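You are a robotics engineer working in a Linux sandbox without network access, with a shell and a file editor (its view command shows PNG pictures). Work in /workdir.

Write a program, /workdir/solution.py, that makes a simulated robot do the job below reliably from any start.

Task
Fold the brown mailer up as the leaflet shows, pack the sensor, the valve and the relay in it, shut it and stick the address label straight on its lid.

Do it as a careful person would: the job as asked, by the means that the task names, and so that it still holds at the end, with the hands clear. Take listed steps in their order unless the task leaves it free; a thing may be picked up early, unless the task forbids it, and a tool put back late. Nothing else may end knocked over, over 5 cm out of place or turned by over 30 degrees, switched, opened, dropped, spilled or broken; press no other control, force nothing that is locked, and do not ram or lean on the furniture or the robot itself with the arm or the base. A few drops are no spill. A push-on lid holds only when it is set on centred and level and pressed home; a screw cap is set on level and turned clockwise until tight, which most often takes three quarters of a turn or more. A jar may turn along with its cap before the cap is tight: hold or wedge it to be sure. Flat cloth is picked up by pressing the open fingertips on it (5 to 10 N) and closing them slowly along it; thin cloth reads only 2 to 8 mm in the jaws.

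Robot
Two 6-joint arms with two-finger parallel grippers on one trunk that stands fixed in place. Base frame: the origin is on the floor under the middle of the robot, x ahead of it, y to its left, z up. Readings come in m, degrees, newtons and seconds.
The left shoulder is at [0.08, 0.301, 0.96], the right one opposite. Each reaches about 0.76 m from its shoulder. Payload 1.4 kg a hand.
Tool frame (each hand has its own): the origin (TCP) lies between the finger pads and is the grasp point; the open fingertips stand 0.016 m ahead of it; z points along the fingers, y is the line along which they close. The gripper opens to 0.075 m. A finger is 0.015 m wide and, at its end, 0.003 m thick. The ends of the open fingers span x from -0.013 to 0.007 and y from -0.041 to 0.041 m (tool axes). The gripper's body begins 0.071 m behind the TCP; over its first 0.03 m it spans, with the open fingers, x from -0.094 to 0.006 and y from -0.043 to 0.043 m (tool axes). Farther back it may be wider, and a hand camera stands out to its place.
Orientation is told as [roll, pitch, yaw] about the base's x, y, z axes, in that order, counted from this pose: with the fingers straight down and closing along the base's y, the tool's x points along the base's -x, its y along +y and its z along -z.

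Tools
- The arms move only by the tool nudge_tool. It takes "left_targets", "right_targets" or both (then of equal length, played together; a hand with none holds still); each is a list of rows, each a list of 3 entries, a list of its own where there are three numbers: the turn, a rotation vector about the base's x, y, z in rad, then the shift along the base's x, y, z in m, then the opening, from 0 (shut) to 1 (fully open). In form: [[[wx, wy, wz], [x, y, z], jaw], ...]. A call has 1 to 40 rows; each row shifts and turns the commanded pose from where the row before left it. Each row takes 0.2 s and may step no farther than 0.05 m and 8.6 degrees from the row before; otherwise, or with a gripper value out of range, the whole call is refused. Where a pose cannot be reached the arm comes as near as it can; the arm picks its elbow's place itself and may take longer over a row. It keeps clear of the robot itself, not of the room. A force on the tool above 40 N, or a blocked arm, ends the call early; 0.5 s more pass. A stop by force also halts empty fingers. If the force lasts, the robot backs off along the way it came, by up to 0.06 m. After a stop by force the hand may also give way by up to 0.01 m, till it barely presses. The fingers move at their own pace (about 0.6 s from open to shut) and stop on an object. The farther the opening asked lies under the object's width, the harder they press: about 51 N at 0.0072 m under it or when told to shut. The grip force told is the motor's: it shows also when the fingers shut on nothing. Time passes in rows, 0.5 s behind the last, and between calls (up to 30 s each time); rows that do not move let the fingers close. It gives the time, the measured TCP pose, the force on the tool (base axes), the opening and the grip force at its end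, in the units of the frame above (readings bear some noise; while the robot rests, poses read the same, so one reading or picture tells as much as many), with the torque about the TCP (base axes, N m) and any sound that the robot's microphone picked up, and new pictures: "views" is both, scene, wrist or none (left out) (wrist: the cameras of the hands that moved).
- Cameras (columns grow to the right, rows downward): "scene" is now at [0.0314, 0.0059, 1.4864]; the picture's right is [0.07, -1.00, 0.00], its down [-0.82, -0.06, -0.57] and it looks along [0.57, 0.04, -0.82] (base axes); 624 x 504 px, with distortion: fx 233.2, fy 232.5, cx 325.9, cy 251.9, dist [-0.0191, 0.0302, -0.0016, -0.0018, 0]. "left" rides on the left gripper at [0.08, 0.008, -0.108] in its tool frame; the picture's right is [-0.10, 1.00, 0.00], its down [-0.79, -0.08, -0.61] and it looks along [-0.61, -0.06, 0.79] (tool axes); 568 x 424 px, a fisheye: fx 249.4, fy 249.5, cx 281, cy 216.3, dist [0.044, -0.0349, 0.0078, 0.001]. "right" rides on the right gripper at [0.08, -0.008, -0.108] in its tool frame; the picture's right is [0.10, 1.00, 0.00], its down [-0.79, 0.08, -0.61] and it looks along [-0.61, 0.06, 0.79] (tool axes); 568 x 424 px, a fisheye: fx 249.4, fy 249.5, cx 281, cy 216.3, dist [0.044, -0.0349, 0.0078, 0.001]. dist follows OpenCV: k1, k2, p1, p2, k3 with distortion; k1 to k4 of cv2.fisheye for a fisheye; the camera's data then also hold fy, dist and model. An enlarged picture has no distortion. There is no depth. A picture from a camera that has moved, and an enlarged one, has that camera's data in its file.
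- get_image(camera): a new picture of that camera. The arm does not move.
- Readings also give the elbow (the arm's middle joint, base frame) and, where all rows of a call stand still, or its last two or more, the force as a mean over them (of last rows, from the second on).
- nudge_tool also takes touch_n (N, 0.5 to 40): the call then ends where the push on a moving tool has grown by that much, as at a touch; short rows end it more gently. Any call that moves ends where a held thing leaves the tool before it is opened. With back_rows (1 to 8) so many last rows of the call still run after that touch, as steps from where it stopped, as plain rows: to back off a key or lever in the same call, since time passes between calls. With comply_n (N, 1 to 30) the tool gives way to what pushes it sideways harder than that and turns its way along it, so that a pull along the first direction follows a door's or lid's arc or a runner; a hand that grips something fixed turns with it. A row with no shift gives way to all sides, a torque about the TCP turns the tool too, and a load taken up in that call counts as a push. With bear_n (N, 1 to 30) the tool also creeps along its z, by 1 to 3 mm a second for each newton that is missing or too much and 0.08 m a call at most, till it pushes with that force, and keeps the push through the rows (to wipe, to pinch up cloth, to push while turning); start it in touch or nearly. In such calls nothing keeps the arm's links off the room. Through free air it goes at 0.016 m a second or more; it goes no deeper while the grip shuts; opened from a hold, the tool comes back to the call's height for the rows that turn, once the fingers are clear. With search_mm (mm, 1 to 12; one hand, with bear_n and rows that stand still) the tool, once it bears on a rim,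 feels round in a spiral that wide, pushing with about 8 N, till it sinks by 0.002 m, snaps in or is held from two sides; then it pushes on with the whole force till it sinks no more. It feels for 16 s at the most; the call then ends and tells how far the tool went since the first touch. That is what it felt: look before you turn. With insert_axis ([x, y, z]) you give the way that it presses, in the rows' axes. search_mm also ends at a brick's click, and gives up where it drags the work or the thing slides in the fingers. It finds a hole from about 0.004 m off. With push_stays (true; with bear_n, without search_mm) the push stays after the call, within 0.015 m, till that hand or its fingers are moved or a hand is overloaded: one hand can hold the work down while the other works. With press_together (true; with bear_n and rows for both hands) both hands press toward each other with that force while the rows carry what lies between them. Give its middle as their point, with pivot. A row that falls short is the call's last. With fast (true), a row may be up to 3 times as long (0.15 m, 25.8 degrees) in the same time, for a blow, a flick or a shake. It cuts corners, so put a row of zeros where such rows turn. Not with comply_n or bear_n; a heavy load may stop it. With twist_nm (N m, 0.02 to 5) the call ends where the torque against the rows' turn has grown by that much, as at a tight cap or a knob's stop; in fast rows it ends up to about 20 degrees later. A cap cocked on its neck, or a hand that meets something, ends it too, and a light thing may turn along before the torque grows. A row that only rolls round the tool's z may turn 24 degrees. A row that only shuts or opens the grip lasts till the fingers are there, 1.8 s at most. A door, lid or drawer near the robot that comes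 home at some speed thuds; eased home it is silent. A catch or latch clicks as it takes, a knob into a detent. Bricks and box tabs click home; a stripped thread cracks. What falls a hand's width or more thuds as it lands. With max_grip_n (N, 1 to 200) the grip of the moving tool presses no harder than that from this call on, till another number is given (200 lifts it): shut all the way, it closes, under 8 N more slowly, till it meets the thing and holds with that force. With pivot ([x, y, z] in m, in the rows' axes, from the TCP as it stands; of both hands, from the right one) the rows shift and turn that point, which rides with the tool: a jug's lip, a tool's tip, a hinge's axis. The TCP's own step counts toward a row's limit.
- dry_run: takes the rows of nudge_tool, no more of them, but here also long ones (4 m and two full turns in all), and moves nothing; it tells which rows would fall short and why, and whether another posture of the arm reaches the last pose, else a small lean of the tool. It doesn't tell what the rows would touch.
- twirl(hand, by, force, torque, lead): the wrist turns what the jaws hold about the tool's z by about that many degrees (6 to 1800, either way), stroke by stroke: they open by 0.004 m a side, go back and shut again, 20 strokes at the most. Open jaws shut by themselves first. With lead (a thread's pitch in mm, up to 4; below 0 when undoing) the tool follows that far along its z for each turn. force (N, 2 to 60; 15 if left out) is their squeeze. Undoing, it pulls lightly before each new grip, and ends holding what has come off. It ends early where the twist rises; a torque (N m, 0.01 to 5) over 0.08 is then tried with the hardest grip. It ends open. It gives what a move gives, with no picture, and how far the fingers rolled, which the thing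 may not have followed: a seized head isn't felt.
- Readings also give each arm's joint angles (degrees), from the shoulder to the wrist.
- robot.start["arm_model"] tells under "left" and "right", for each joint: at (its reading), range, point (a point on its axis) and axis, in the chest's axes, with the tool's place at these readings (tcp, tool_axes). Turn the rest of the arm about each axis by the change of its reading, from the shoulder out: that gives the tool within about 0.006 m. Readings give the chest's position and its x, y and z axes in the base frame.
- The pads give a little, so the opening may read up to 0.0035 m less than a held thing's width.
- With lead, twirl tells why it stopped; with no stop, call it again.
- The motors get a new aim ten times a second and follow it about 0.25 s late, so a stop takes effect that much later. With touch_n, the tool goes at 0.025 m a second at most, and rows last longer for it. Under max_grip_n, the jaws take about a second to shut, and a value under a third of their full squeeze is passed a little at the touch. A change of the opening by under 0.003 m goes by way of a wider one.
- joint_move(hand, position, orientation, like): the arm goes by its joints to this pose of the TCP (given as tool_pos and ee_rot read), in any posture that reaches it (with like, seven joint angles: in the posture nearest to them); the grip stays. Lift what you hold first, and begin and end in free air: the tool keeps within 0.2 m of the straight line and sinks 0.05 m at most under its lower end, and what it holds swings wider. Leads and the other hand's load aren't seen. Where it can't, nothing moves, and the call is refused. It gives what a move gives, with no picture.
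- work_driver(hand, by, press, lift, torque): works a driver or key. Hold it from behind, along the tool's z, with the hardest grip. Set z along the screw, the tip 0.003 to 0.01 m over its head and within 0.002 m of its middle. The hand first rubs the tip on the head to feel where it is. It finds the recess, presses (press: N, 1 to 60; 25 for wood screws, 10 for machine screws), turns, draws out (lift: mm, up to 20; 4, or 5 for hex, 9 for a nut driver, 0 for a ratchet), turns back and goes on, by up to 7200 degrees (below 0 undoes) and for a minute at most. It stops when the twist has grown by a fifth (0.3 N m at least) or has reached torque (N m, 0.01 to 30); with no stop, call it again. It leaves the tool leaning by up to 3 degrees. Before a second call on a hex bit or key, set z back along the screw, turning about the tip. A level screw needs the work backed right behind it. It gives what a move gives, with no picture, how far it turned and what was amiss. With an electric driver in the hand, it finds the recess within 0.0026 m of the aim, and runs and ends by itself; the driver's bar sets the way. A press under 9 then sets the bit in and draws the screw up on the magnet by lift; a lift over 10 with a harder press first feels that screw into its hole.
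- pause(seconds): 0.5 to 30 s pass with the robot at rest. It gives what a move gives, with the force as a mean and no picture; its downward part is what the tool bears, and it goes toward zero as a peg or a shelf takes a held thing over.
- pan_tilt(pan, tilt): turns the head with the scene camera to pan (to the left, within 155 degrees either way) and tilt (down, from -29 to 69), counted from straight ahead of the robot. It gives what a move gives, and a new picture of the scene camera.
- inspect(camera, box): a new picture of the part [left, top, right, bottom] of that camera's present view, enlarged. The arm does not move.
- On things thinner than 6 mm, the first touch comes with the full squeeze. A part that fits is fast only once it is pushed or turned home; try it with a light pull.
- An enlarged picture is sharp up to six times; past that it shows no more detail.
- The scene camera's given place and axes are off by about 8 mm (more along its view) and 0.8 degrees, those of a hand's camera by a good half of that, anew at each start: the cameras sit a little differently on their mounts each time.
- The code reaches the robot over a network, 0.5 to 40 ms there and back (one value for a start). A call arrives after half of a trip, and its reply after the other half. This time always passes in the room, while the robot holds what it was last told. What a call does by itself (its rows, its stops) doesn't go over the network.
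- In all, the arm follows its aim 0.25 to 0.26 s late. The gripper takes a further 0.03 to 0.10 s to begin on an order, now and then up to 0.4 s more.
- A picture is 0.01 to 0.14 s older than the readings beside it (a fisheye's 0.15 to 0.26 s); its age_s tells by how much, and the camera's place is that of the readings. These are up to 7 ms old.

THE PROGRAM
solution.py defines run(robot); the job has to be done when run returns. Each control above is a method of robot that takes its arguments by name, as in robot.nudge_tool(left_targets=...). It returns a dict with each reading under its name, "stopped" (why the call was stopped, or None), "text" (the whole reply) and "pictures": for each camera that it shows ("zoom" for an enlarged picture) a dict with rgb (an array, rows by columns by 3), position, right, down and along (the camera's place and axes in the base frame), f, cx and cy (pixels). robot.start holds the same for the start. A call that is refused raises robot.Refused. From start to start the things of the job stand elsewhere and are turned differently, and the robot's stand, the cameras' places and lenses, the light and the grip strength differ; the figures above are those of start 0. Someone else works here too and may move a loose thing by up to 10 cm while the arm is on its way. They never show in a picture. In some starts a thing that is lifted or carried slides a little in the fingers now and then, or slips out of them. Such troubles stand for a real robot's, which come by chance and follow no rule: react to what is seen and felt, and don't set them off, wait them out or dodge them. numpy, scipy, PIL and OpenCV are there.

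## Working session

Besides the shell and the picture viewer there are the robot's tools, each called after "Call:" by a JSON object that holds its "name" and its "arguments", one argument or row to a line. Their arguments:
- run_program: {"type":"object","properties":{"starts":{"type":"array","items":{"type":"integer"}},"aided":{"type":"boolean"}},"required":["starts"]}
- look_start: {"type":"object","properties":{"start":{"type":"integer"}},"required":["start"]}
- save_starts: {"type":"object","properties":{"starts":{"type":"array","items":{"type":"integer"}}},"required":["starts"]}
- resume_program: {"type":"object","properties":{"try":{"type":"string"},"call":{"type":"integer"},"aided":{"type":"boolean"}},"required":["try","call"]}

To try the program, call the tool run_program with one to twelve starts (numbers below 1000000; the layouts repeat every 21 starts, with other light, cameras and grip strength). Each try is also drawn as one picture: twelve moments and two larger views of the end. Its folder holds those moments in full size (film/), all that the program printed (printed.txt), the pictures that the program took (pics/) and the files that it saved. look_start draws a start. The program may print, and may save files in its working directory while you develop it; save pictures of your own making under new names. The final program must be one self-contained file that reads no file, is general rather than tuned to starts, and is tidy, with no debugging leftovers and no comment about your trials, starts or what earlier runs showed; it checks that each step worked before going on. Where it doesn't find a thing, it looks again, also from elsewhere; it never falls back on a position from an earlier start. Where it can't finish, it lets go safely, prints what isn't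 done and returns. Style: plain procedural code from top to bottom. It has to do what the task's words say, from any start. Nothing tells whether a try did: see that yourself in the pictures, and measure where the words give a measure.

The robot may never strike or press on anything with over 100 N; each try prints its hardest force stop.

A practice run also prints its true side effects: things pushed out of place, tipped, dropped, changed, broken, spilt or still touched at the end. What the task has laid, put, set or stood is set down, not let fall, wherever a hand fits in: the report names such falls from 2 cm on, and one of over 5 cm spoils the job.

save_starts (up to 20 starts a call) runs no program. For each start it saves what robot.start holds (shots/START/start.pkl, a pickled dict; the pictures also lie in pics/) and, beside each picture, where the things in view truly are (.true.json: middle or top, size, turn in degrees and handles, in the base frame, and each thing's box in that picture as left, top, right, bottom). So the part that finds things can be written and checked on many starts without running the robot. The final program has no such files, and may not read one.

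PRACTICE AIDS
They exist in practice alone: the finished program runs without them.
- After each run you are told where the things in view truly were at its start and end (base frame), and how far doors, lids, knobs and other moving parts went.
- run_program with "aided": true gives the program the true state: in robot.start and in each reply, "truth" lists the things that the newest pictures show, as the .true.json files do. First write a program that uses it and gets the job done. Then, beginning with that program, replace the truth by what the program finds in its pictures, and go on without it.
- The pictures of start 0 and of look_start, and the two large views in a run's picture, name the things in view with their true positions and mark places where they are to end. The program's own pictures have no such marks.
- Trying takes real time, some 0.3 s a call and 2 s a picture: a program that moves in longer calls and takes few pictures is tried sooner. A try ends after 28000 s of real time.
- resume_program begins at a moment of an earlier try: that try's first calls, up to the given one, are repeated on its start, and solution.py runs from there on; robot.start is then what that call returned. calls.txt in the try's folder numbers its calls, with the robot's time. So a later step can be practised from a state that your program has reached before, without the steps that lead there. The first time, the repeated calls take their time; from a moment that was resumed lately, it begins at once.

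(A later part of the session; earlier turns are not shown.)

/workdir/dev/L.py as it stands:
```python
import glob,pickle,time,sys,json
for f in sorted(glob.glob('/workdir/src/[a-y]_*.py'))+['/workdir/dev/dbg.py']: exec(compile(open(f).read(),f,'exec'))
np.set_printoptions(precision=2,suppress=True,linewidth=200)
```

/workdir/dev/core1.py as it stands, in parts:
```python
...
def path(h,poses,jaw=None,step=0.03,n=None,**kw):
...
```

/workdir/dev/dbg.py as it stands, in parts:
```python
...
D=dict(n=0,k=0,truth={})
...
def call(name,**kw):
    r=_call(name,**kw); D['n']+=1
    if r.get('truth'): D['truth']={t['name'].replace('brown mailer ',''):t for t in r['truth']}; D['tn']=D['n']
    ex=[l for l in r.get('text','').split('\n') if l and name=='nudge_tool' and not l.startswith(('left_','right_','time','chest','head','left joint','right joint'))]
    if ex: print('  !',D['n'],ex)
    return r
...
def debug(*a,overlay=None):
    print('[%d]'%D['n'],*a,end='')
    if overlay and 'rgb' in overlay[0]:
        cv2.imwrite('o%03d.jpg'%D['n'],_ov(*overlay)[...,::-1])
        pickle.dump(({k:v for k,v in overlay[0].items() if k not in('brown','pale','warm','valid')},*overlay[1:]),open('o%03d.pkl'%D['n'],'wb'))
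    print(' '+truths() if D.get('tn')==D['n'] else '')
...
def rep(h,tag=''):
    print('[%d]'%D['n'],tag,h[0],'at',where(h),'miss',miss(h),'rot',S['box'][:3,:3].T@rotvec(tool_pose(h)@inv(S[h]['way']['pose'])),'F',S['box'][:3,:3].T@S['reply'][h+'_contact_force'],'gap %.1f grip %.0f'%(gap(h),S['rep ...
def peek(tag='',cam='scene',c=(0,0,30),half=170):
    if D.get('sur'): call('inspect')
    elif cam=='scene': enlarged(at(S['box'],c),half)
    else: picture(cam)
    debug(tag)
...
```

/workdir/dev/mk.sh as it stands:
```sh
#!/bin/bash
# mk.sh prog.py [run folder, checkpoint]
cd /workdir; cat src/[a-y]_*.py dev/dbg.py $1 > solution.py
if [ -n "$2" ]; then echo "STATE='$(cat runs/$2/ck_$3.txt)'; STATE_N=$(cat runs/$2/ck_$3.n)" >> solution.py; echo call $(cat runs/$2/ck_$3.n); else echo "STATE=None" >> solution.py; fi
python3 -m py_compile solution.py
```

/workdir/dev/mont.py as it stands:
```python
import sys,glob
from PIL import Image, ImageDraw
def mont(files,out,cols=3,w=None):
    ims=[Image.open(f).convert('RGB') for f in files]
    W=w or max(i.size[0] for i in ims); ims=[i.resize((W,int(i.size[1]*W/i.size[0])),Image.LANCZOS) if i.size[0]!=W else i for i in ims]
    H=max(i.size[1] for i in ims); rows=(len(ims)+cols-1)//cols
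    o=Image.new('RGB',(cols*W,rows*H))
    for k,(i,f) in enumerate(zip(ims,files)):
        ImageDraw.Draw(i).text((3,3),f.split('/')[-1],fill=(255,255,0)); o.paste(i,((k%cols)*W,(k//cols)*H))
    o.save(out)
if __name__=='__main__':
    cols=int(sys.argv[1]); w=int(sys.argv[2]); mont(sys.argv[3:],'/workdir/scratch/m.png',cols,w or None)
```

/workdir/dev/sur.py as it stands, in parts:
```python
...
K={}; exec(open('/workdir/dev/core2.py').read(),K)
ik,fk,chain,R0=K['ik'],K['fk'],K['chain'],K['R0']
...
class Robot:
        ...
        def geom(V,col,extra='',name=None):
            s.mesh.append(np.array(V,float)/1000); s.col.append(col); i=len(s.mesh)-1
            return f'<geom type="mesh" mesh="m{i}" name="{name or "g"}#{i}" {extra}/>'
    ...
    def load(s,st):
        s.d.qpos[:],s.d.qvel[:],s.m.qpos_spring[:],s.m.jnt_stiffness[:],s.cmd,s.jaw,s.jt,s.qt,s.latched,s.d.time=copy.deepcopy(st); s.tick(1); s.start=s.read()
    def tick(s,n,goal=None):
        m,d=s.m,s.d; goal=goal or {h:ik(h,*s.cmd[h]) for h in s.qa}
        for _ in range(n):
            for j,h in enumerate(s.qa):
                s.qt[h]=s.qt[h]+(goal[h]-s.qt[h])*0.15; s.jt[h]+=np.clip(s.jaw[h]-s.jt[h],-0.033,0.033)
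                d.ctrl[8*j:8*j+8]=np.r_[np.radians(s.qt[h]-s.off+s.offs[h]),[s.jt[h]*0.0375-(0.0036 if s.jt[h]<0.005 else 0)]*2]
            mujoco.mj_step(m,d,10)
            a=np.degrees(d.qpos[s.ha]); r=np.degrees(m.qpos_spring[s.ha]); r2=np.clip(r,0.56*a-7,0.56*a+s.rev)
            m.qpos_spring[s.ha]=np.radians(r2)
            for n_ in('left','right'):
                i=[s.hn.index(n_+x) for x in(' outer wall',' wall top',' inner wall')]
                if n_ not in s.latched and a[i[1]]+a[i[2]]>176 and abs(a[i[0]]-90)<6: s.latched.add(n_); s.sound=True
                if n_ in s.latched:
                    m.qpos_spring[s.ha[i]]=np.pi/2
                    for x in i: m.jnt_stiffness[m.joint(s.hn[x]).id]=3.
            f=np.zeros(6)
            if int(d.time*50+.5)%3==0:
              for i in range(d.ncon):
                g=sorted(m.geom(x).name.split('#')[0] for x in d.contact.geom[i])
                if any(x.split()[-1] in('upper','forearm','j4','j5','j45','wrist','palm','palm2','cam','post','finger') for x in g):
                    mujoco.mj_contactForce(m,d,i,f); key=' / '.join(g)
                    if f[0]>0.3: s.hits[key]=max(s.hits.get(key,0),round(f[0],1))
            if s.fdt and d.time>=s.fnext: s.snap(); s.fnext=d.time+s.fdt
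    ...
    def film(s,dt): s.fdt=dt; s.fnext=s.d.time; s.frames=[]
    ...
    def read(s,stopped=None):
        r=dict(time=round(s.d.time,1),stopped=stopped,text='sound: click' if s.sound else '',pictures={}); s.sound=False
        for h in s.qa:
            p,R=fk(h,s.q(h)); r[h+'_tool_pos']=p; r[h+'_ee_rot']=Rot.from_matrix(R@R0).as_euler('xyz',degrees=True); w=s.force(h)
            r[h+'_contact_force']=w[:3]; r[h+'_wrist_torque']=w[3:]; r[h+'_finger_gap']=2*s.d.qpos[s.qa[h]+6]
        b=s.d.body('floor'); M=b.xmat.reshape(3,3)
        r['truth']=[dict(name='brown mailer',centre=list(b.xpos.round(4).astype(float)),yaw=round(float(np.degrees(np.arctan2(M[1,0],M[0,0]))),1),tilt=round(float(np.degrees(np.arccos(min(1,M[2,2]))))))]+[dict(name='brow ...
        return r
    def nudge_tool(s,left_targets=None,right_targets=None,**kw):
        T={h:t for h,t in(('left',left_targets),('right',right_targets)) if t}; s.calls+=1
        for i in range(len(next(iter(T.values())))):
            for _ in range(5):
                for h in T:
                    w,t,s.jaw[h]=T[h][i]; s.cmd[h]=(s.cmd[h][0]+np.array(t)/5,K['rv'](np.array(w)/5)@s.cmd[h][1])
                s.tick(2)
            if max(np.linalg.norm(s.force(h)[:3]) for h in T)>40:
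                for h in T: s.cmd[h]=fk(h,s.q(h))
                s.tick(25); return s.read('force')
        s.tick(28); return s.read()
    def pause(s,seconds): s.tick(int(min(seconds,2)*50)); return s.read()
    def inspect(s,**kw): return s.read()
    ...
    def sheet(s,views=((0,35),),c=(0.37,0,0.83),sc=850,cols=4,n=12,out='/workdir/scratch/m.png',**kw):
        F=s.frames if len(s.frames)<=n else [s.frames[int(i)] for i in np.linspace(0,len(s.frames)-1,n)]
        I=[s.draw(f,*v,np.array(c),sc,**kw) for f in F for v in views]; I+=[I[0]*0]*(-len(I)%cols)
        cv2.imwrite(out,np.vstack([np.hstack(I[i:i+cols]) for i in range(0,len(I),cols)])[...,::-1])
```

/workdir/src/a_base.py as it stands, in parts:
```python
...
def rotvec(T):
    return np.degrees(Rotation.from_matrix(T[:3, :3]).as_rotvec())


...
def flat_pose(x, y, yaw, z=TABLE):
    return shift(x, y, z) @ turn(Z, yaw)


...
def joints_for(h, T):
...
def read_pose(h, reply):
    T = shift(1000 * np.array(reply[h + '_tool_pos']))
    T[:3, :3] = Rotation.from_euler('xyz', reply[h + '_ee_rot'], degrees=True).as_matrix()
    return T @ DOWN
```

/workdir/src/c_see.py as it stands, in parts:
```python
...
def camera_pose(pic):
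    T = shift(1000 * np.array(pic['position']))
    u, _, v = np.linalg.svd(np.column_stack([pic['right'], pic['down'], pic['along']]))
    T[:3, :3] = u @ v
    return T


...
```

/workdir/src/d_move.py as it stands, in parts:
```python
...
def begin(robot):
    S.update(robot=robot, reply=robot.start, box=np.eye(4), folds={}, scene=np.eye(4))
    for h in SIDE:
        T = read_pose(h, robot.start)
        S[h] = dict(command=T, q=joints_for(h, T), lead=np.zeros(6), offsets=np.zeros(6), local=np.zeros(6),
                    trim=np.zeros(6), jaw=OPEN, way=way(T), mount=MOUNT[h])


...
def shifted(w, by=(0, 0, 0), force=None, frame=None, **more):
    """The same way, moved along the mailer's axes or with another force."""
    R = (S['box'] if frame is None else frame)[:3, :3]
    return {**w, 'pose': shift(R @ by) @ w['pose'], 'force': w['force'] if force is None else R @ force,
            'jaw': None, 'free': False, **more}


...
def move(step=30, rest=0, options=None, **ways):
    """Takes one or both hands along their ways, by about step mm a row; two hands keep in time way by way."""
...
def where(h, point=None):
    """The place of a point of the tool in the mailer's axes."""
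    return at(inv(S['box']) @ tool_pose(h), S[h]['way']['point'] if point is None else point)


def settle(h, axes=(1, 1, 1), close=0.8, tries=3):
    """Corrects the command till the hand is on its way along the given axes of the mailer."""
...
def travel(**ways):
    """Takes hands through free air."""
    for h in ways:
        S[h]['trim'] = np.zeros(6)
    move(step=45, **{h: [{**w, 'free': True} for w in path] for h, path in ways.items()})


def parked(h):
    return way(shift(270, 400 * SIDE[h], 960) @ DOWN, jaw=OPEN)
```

```bash
cd /workdir && python3 - <<'E'
s=open('dev/sur.py').read()
s=s.replace("""s.calls+=1
        for i in""","""s.calls+=1
        if 'max_grip_n' in kw:
            for h in T:
                for f in (6,7): s.m.actuator_forcerange[8*(h=='right')+f]=np.array([-1,1])*min(51,kw['max_grip_n'])
        for i in""")
s=s.replace("""                s.tick(2)
            if max""","""                s.tick(2)
            s.guard()
            if max""")
s=s.replace("""    def pause(s,seconds)""","""    def guard(s):
        if not hasattr(s,'d2'): s.d2=mujoco.MjData(s.m); s.gg={h:[g for g in range(s.m.ngeom) if s.m.geom_contype[g]==c and s.m.geom(g).name.split('#')[0].split()[-1] not in('tip','finger')] for h,c in(('left',2),('right',4))}
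        d=s.d2; m=s.m
        for h in s.qa:
            q=ik(h,*s.cmd[h]); d.qpos[s.qa[h]:s.qa[h]+6]=np.radians(q-s.off); p,R=fk(h,s.q(h))
            o=max(np.linalg.norm(p-s.cmd[h][0])/0.11,np.degrees(Rot.from_matrix(R@s.cmd[h][1].T).magnitude())/22)
            if o>1 and np.linalg.norm(s.d.qvel[m.joint(h+'0').dofadr[0]:][:6])<0.3: s.warn('BLOCK '+h,o)
            mg=min((q-K['LO']).min(),(K['HI']-q).min())
            if mg<2: s.warn('LIMIT %s q%d'%(h,np.argmin(np.minimum(q-K['LO'],K['HI']-q))+1),2-mg)
        mujoco.mj_kinematics(m,d)
        for a in s.gg['left']:
            for b in s.gg['right']:
                if np.linalg.norm(d.geom_xpos[a]-d.geom_xpos[b])<m.geom_rbound[a]+m.geom_rbound[b]+0.02:
                    x=mujoco.mj_geomDistance(m,d,a,b,0.03,None)
                    if x<0.015: s.warn('GUARD '+m.geom(a).name.split('#')[0]+'/'+m.geom(b).name.split('#')[0],15-1000*x)
        for h in s.qa:
            for g in s.gg[h]:
                P=s.hull[m.geom_dataid[g]].points@d.geom_xmat[g].reshape(3,3).T+d.geom_xpos[g]; k=(abs(P[:,1])<0.2)&(P[:,2]<1.0)
                if k.any() and P[k,0].min()<s.bodyx: s.warn('BODY '+m.geom(g).name.split('#')[0],1000*(s.bodyx-P[k,0].min()))
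    bodyx=0.16
    def warn(s,k,v):
        if v>s.hits.get(k,(0,))[0]: s.hits[k]=(round(float(v),1),round(s.d.time))
    def pause(s,seconds)""")
s=s.replace("if f[0]>0.3: s.hits[key]=max(s.hits.get(key,0),round(f[0],1))","if f[0]>0.3: s.warn(key,f[0])")
s=s.replace("r[h+'_contact_force']=w[:3];","r[h+'_contact_force']=w[:3]; r[h+'_gripper_force']=abs(s.d.actuator_force[8*(h=='right')+6]);")
open('dev/sur.py','w').write(s)
E
cat > dev/go2.py <<'E'
"python3 dev/go2.py prog.py [film dt] [python lines run afterwards]"
import sys; sys.path.insert(0,'/workdir/dev')
import sur
exec(open('/workdir/dev/L.py').read()); D['sur']=True; SUR={}; STATE=None
NAMES={'front':'front wall','back':'back wall','lid':'lid','tuck':'tuck flap'}
for n,w in (('L','left'),('R','right')): NAMES.update({'front ear'+n:w+' front ear','back ear'+n:w+' back ear','wing'+n:w+' lid wing','outer'+n:w+' outer wall','top'+n:w+' wall top','inner'+n:w+' inner wall'})
def look(h=None,*a,**k):
    call('inspect'); t=D['truth']['brown mailer']; debug('look'); S['box']=flat_pose(t['centre'][0]*1000,t['centre'][1]*1000,t['yaw']); S['folds']={k:D['truth'][v]['now'] for k,v in NAMES.items()}; return True
def find_mailer(): look(); return 0,0
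def calibrate(*a): pass
def checkpoint(n): pass
exec(open(sys.argv[1]).read())
rb=sur.Robot(**SUR); rb.film(float(sys.argv[2]) if len(sys.argv)>2 else 2)
try: run(rb)
except Exception: print(traceback.format_exc()[-600:])
print('T',round(rb.d.time),rb.hits)
exec(sys.argv[3] if len(sys.argv)>3 else 'rb.sheet()')
E
cat > dev/e11.py <<'E'
SUR=dict(pose=(0.411,0.009,-79))
def flip(h,edge,inward,sign,top=45,squeeze=6):
    n=np.array(inward,float); A=np.array([0,sign*37.5,16]); a=np.array([*edge,CARD])+n*71
    def rolled(r,z=0,force=(0,0,0),**k): return aim(a+[0,0,z],-n*sin(r)-Z*cos(r),sign*(n*cos(r)-Z*sin(r)),A,force,**k)
    travel(**{h:[rolled(-2.5,60,jaw=OPEN),rolled(-2.5,14)]})
    look(h); move(step=5,**{h:[rolled(-2.5,9)]}); settle(h); rep(h,'hover')
    mid={**rolled(-2.5,0,-10*Z),'point':np.array([0,sign*10,16.])}
    move(step=4,**{h:[rolled(-2.5),mid]}); rep(h,'down'); peek(cam=h)
    move(rest=5,options=dict(max_grip_n=squeeze),**{h:[{**mid,'jaw':0}]}); rep(h,'squeeze'); peek(cam=h)
    a=where(h,A); a[2]=CARD; S[h]['trim']*=0
    A=np.array([0,sign*gap(h)/2,16]); a=where(h,A); a[2]=CARD
    for r in (10,25,top):
        move(step=6,**{h:[rolled(r,0,-11*Z)]}); rep(h,r); peek(cam=h)
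    move(options=dict(max_grip_n=200),**{h:[rolled(top,0,-5*Z,jaw=OPEN),rolled(top,0)]})
    move(**{h:[shifted(S[h]['way'],80*(n*sin(top)+Z*cos(top)))]}); peek('free')
def run(robot):
    begin(robot); travel(**{h:[parked(h)] for h in SIDE}); calibrate(*find_mailer()); checkpoint('cal')
    flip('left',(-30,-124),Y,1,35)
    travel(left=[parked('left')]); look(unsure={'front':20}); checkpoint('flip')
E
python3 dev/go2.py dev/e11.py 1.5 "rb.sheet(views=((90,10),),n=12)"
```

```text
[2] look |  box[411.   9. 742.] y-79 t0
[4] look |  box[0. 0. 2.] y-0 t0
[5] hover l at [-30.06 -53.02  11.98] miss [-0.06 -0.02 -0.02] rot [ 0.    0.02 -0.02] F [0.33 1.15 4.26] gap 75.0 grip 0
[6] down l at [-30.31 -80.82   2.05] miss [-0.31 -0.34  0.25] rot [-0.13  0.08 -0.28] F [ 0.4   1.26 14.47] gap 74.8 grip 1
[7]  |  box[0. 0. 2.] y-0 t0
[8] squeeze l at [-30.07 -83.59   1.75] miss [-0.07 -3.12 -0.05] rot [-0.33  0.25 -0.61] F [ 0.76  0.23 14.54] gap 66.4 grip 6
[9]  |  box[ 0. -3.  2.] y-0 t0
[10] 10 l at [-30.   -61.21   2.89] miss [-0.18 -0.81 -0.11] rot [-0.05  0.08  0.02] F [-1.34 -1.88 15.34] gap 64.0 grip 6
[11]  | front=12 box[ 0. -3.  2.] y-0 t0
[12] 25 l at [-29.95 -62.15   2.76] miss [-0.14 -1.74 -0.24] rot [-0.26  0.11  0.08] F [-0.87 -1.74 14.59] gap 61.3 grip 6
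[13]  | front=27 box[ 0. -3.  2.] y-0 t0
[14] 35 l at [-29.88 -62.46   2.85] miss [-0.06 -2.05 -0.15] rot [-0.31  0.14  0.05] F [-0.59 -1.72 14.24] gap 60.0 grip 6
[15]  | front=36 box[ 0. -3.  2.] y-0 t0
[18] free | front=13 box[-0. -1.  2.] y-0 t0
[20] look | front=13 box[-0. -1.  2.] y-0 t0
T 21 {'LIMIT left q4': (1.5, 19)}
```

```bash
cd /workdir && sed -i 's/squeeze=6/squeeze=5/' dev/e11.py && dev/mk.sh dev/e11.py
```

```text
(no output)
```

Call:
{"name": "run_program", "arguments": {
  "starts": [1],
  "aided": true
}}

```text
start 1: the program ran to its end; ended at 67 s after 42 calls; force stops 0; side effects: none; picture: runs/025_start1/film.png
truly, at the start (base frame, m): brown mailer middle [0.411, 0.009, 0.741], turned -79.0 degrees; sensor middle [0.532, 0.277, 0.748], turned 169.0 degrees; brown mailer inside top [0.415, 0.01, 0.743], turned -79.0 degrees; valve middle [0.412, 0.402, 0.749], turned -170.0 degrees; relay middle [0.496, 0.401, 0.75], turned -95.0 degrees; address label middle [0.513, -0.358, 0.815], turned -112.0 degrees; brown mailer left inner wall middle [0.375, 0.203, 0.741], turned to 0.0 degrees (shut 90.0, open 0.0); brown mailer left wall top middle [0.381, 0.168, 0.741], turned to 0.0 degrees (shut 90.0, open 0.0); brown mailer left outer wall middle [0.388, 0.133, 0.741], turned to -0.0 degrees (shut 90.0, open 0.0); brown mailer left front ear middle [0.301, 0.107, 0.741], turned to -0.0 degrees (shut 90.0, open 0.0); brown mailer left back ear middle [0.478, 0.14, 0.741], turned to 0.0 degrees (shut 90.0, open 0.0); label feeder middle [0.548, -0.372, 0.777], turned -112.0 degrees; brown mailer left lid wing middle [0.57, 0.147, 0.741], turned to 0.0 degrees (shut 90.0, open 0.0); brown mailer front wall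 middle [0.321, -0.008, 0.741], turned to 0.0 degrees (shut 90.0, open 0.0); brown mailer right inner wall middle [0.447, -0.185, 0.741], turned to 0.0 degrees (shut 90.0, open 0.0); brown mailer back wall middle [0.501, 0.026, 0.741], turned to -0.0 degrees (shut 90.0, open 0.0)
truly, at the end (base frame, m): brown mailer middle [0.429, -0.002, 0.742], turned -77.0 degrees; sensor middle [0.532, 0.277, 0.748], turned 169.0 degrees; brown mailer inside top [0.433, -0.001, 0.743], turned -77.0 degrees; valve middle [0.412, 0.402, 0.749], turned -170.0 degrees; relay middle [0.496, 0.401, 0.75], turned -95.0 degrees; address label middle [0.513, -0.358, 0.815], turned -112.0 degrees; brown mailer left inner wall middle [0.385, 0.191, 0.742], turned to 0.0 degrees (shut 90.0, open 0.0); label feeder middle [0.548, -0.372, 0.777], turned -112.0 degrees; brown mailer left wall top middle [0.393, 0.156, 0.742], turned to 0.0 degrees (shut 90.0, open 0.0); brown mailer right front ear middle [0.367, -0.135, 0.745], turned to 0.0 degrees (shut 90.0, open 0.0); brown mailer right inner wall middle [0.472, -0.194, 0.742], turned to -0.0 degrees (shut 90.0, open 0.0); brown mailer left front ear middle [0.315, 0.092, 0.745], turned to 0.0 degrees (shut 90.0, open 0.0); brown mailer left outer wall middle [0.401, 0.121, 0.742], turned to 0.0 degrees (shut 90.0, open 0.0); brown mailer right wall top middle [0.464, -0.16, 0.742], turned to -0.0 degrees (shut 90.0, open 0.0); brown mailer right outer wall middle [0.457, -0.125, 0.742], turned to 0.0 degrees (shut 90.0, open 0.0); brown mailer left back ear middle [0.491, 0.132, 0.742], turned to 0.0 degrees (shut 90.0, open 0.0)
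truly, parts that move: brown mailer left inner wall turns from 90 (shut) to 0 (open) degrees: 0 at the start, 0 to 0 on the way, 0 at the end; brown mailer left wall top turns from 90 (shut) to 0 (open) degrees: 0 at the start, 0 to 0 on the way, 0 at the end; brown mailer left outer wall turns from 90 (shut) to 0 (open) degrees: -0 at the start, -0 to 0.1 on the way, 0 at the end; brown mailer left front ear turns from 90 (shut) to 0 (open) degrees: -0 at the start, -0 to -0 on the way, 0 at the end; brown mailer left back ear turns from 90 (shut) to 0 (open) degrees: 0 at the start, 0 to 0 on the way, 0 at the end; brown mailer left lid wing turns from 90 (shut) to 0 (open) degrees: 0 at the start, 0 to 0 on the way, 0 at the end; brown mailer front wall turns from 90 (shut) to 0 (open) degrees: 0 at the start, 0 to 11.8 on the way, 6.2 at the end; brown mailer right inner wall turns from 90 (shut) to 0 (open) degrees: 0 at the start, 0 to 0 on the way, -0 at the end
[21] calibration [ 1.6 -1.5  1.  -2.9  3.8  1.2] [-0.2 -0.5  0.4 -0.8  2.2  1.7] [array([-1.5,  3.7, -3.2]), array([ 6.1,  0.7, -3.7])] 3.595966718790326 8 |  box[-4. -6.  1.] y1 t0
CHECKPOINT cal call 21 t 38.8
[23] look left [-0.   1.6  0.2 -0.4 -0.1  0.2 -0.   0.  -0.3] 0.16 |  box[-4. -6.  1.] y1 t0
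[27] hover l at [-28.4 -52.5  11.1] miss [ 1.6  0.5 -0.9] rot [0.1 0.1 0. ] F [-2.5 -1.4  0.4] gap 75.0 grip 0
[28] down l at [-25.2 -79.5   6.5] miss [4.8 1.  4.7] rot [ 0.1 -0.6 -0.4] F [ 1.2  2.8 17.2] gap 74.8 grip 0
[29]  |  box[-4. -6.  1.] y1 t0
[30] squeeze l at [-25.  -82.1   6. ] miss [ 5.  -1.6  4.2] rot [ 0.2 -0.2 -0.8] F [-0.5  0.6 17.1] gap 67.5 grip 3
[31]  |  box[-5. -7.  2.] y1 t0
[32] 10 l at [-25.6 -57.    7.5] miss [-0.9  1.4  4.5] rot [ 1.4  0.7 -0.6] F [-1.8 -3.7 13. ] gap 64.8 grip 8
[33]  | front=12 box[-4. -6.  1.] y1 t0
[34] 25 l at [-25.6 -56.1   7.7] miss [-0.9  2.3  4.7] rot [ 1.4  0.3 -0.6] F [-2.4 -1.7 13.8] gap 62.8 grip 0
[35]  | front=8 box[-4. -6.  2.] y1 t0
[36] 35 l at [-23.7 -49.8   2.4] miss [ 1.   8.6 -0.6] rot [ 1.9 -0.6 -0.3] F [-2.8 -1.5 12.1] gap 41.9 grip 0
[37]  | front=6 box[-4. -8.  2.] y1 t0
[40] free | front=6 box[10. 10.  2.] y3 t0
[42] look None [ 1.2  0.  -0.6 -0.   0.   0.  -0.  -0.  -0.   0. ] 0.04 |  box[10. 10.  2.] y3 t0
CHECKPOINT flip call 42 t 66.9
```

```bash
cd /workdir && ls runs/025_start1/pics/*.png | xargs -n1 basename | tr '\n' ' '; cd runs/025_start1; python3 ../../dev/mont.py 4 400 pics/003_zoom.png pics/005_left.png pics/007_left.png pics/009_left.png pics/011_left.png pics/014_right.png pics/016_right.png pics/018_right.png o023.jpg pics/031_left.png pics/033_left.png pics/035_left.png
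```

```text
000_left.png 000_right.png 000_scene.png 002_scene.png 003_zoom.png 005_left.png 008_left.png 010_left.png 013_left.png 017_right.png 019_right.png 022_right.png 024_right.png 028_left.png 035_left.png 038_left.png 040_left.png 042_left.png 044_left.png 048_zoom.png 051_zoom.png Traceback (most recent call last):
  File "/workdir/runs/025_start1/../../dev/mont.py", line 12, in <module>
    cols=int(sys.argv[1]); w=int(sys.argv[2]); mont(sys.argv[3:],'/workdir/scratch/m.png',cols,w or None)
                                               ~~~~^^^^^^^^^^^^^^^^^^^^^^^^^^^^^^^^^^^^^^^^^^^^^^^^^^^^^^
  File "/workdir/runs/025_start1/../../dev/mont.py", line 4, in mont
    ims=[Image.open(f).convert('RGB') for f in files]
         ~~~~~~~~~~^^^
    fp = builtins.open(filename, "rb")
FileNotFoundError: [Errno 2] No such file or directory: 'pics/007_left.png'
```

View /workdir/scratch/m.png

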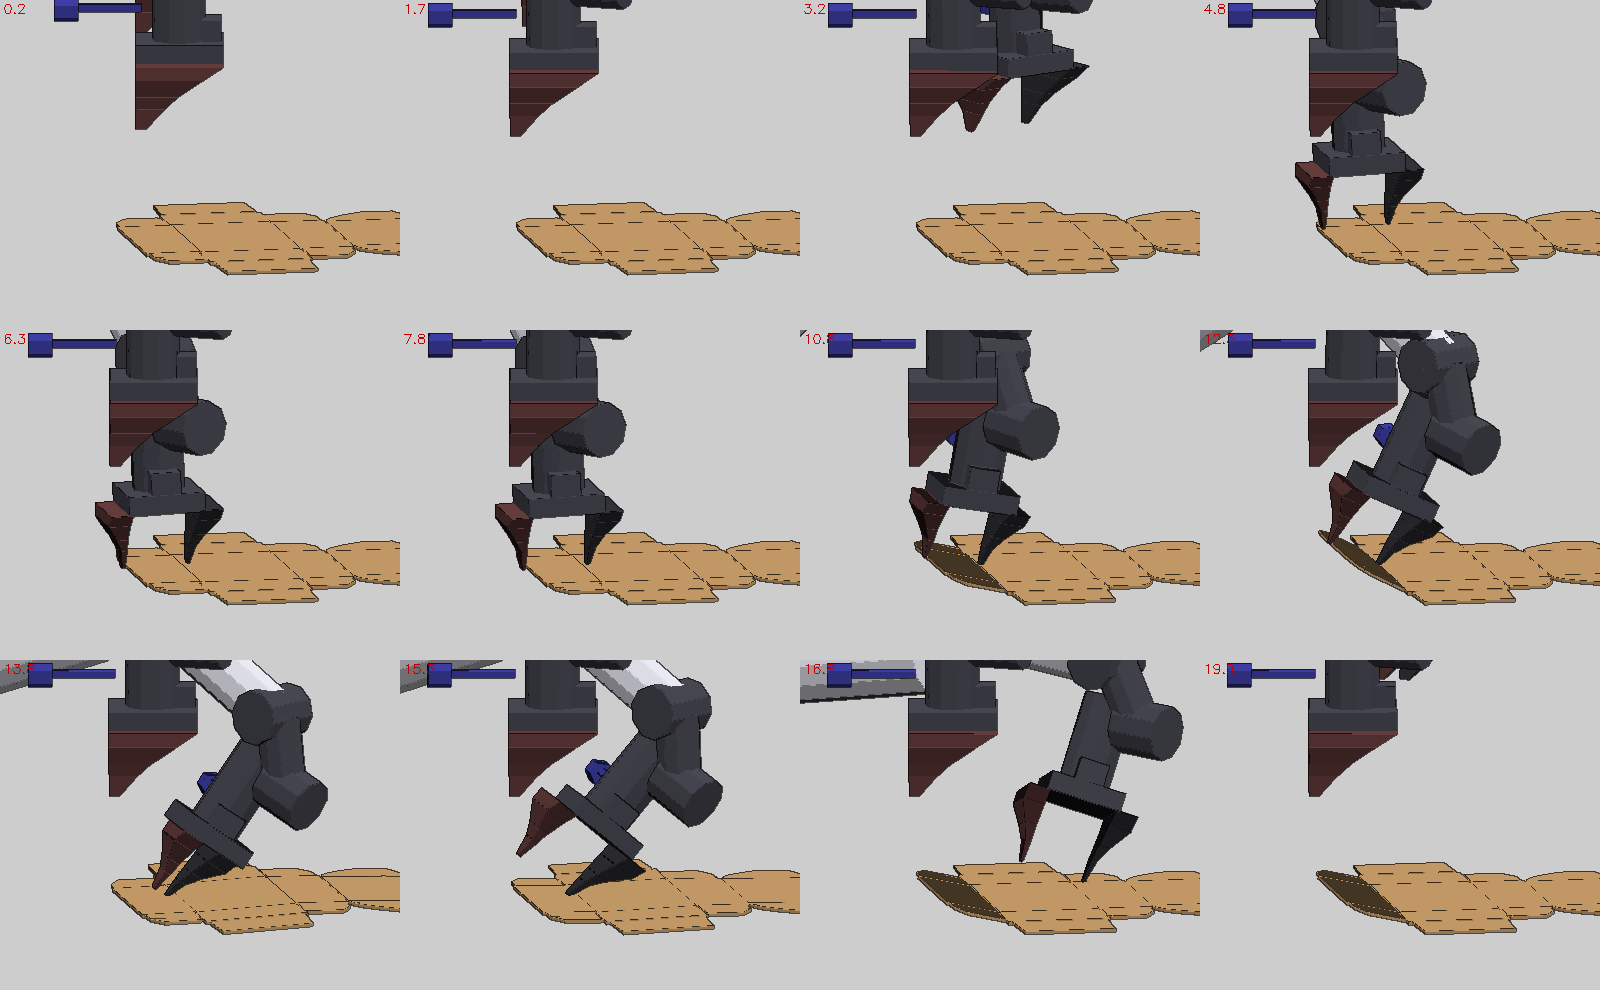

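```bash
cd /workdir/runs/025_start1; head -8 calls.txt | cut -c1-150; tail -2 calls.txt| cut -c1-150; python3 ../../dev/mont.py 4 400 pics/003_zoom.png pics/005_left.png pics/008_left.png pics/010_left.png pics/013_left.png pics/017_right.png pics/019_right.png pics/022_right.png o023.jpg pics/038_left.png pics/040_left.png pics/042_left.png
```

```text
1 1.9 s nudge_tool
2 3.0 s pan_tilt
3 3.2 s inspect
4 6.4 s nudge_tool
5 6.4 s get_image
6 9.5 s nudge_tool
7 9.5 s get_image
8 14.3 s nudge_tool
41 66.9 s nudge_tool
42 66.9 s inspect
```

View /workdir/scratch/m.png

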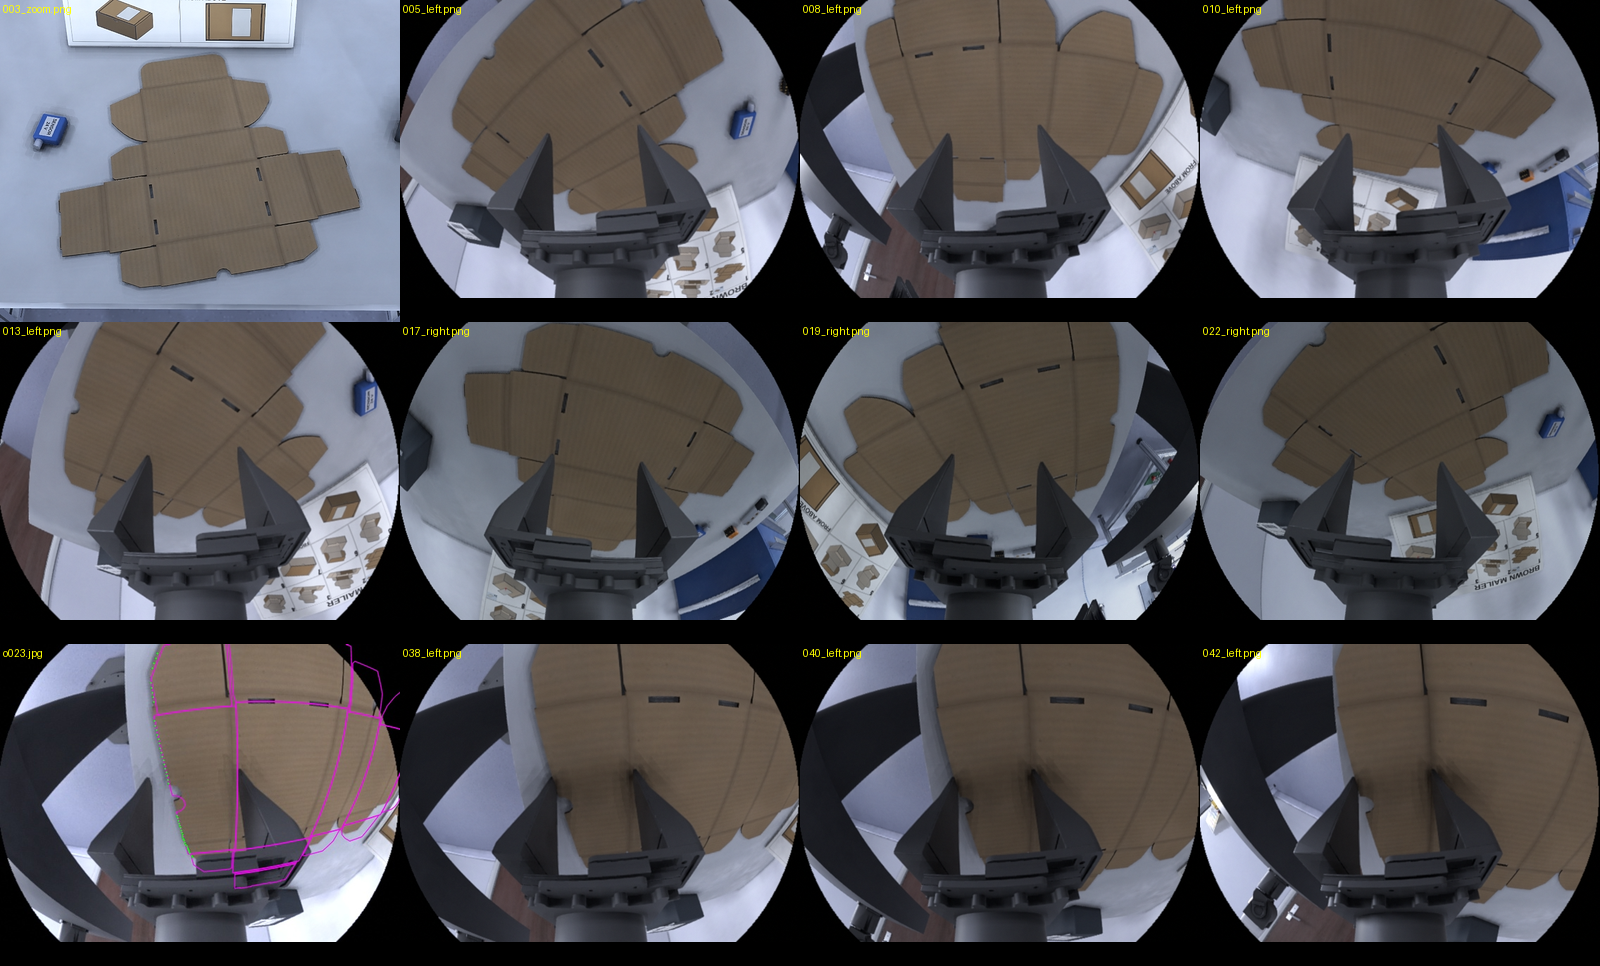

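```bash
cd /workdir && df -h . | tail -1 && cat > scratch/t.py <<'E'
exec(open('/workdir/dev/L.py').read())
np.set_printoptions(precision=2)
for h in SIDE:
    A=[];Bq=[]
    for st in range(20):
        s0=pickle.load(open(f'shots/{st}/start.pkl','rb')); k=[k for k in s0 if k.startswith(h) and 'joint' in k][0]
        q=np.array(s0[k]); Tc=camera_pose(s0['pictures'][h])@inv(MOUNT[h]); Tr=read_pose(h,s0)
        A.append(np.r_[(Tc-Tr)[:3,3],rotvec(Tc@inv(Tr))]); Bq.append(np.r_[q[[0,1,3,4,5,6]]-joints_for(h,Tr),q[[0,1,3,4,5,6]]-joints_for(h,Tc)])
    print(k,np.mean(A,0),np.std(A,0),np.mean(Bq,0),np.std(Bq,0))
print(s0['pictures'][h]['position'],s0['pictures'][h]['along'].tolist())
E
python3 scratch/t.py
```

```text
/dev/vda        252G  1.9G   80G   3% /
left_joint angles [ 0.15 -0.14 -0.18  0.    0.    0.01] [0.66 0.77 0.21 0.06 0.06 0.06] [ 0.01 -0.01  0.   -0.01  0.02 -0.   -0.01 -0.02 -0.02  0.03  0.01 -0.03] [0.04 0.05 0.06 0.06 0.04 0.05 0.13 0.15 0.21 0.07 0.05 0.15]
right_joint angles [-0.12 -0.14  0.19  0.   -0.    0.  ] [0.98 0.98 0.18 0.05 0.05 0.05] [ 0.01  0.01 -0.   -0.01  0.    0.01  0.05  0.07 -0.02 -0.05  0.01  0.05] [0.05 0.05 0.06 0.04 0.04 0.04 0.16 0.21 0.26 0.09 0.05 0.16]
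[ 0.27 -0.24  1.06] [0.6095, 0.0706, -0.7897]
```

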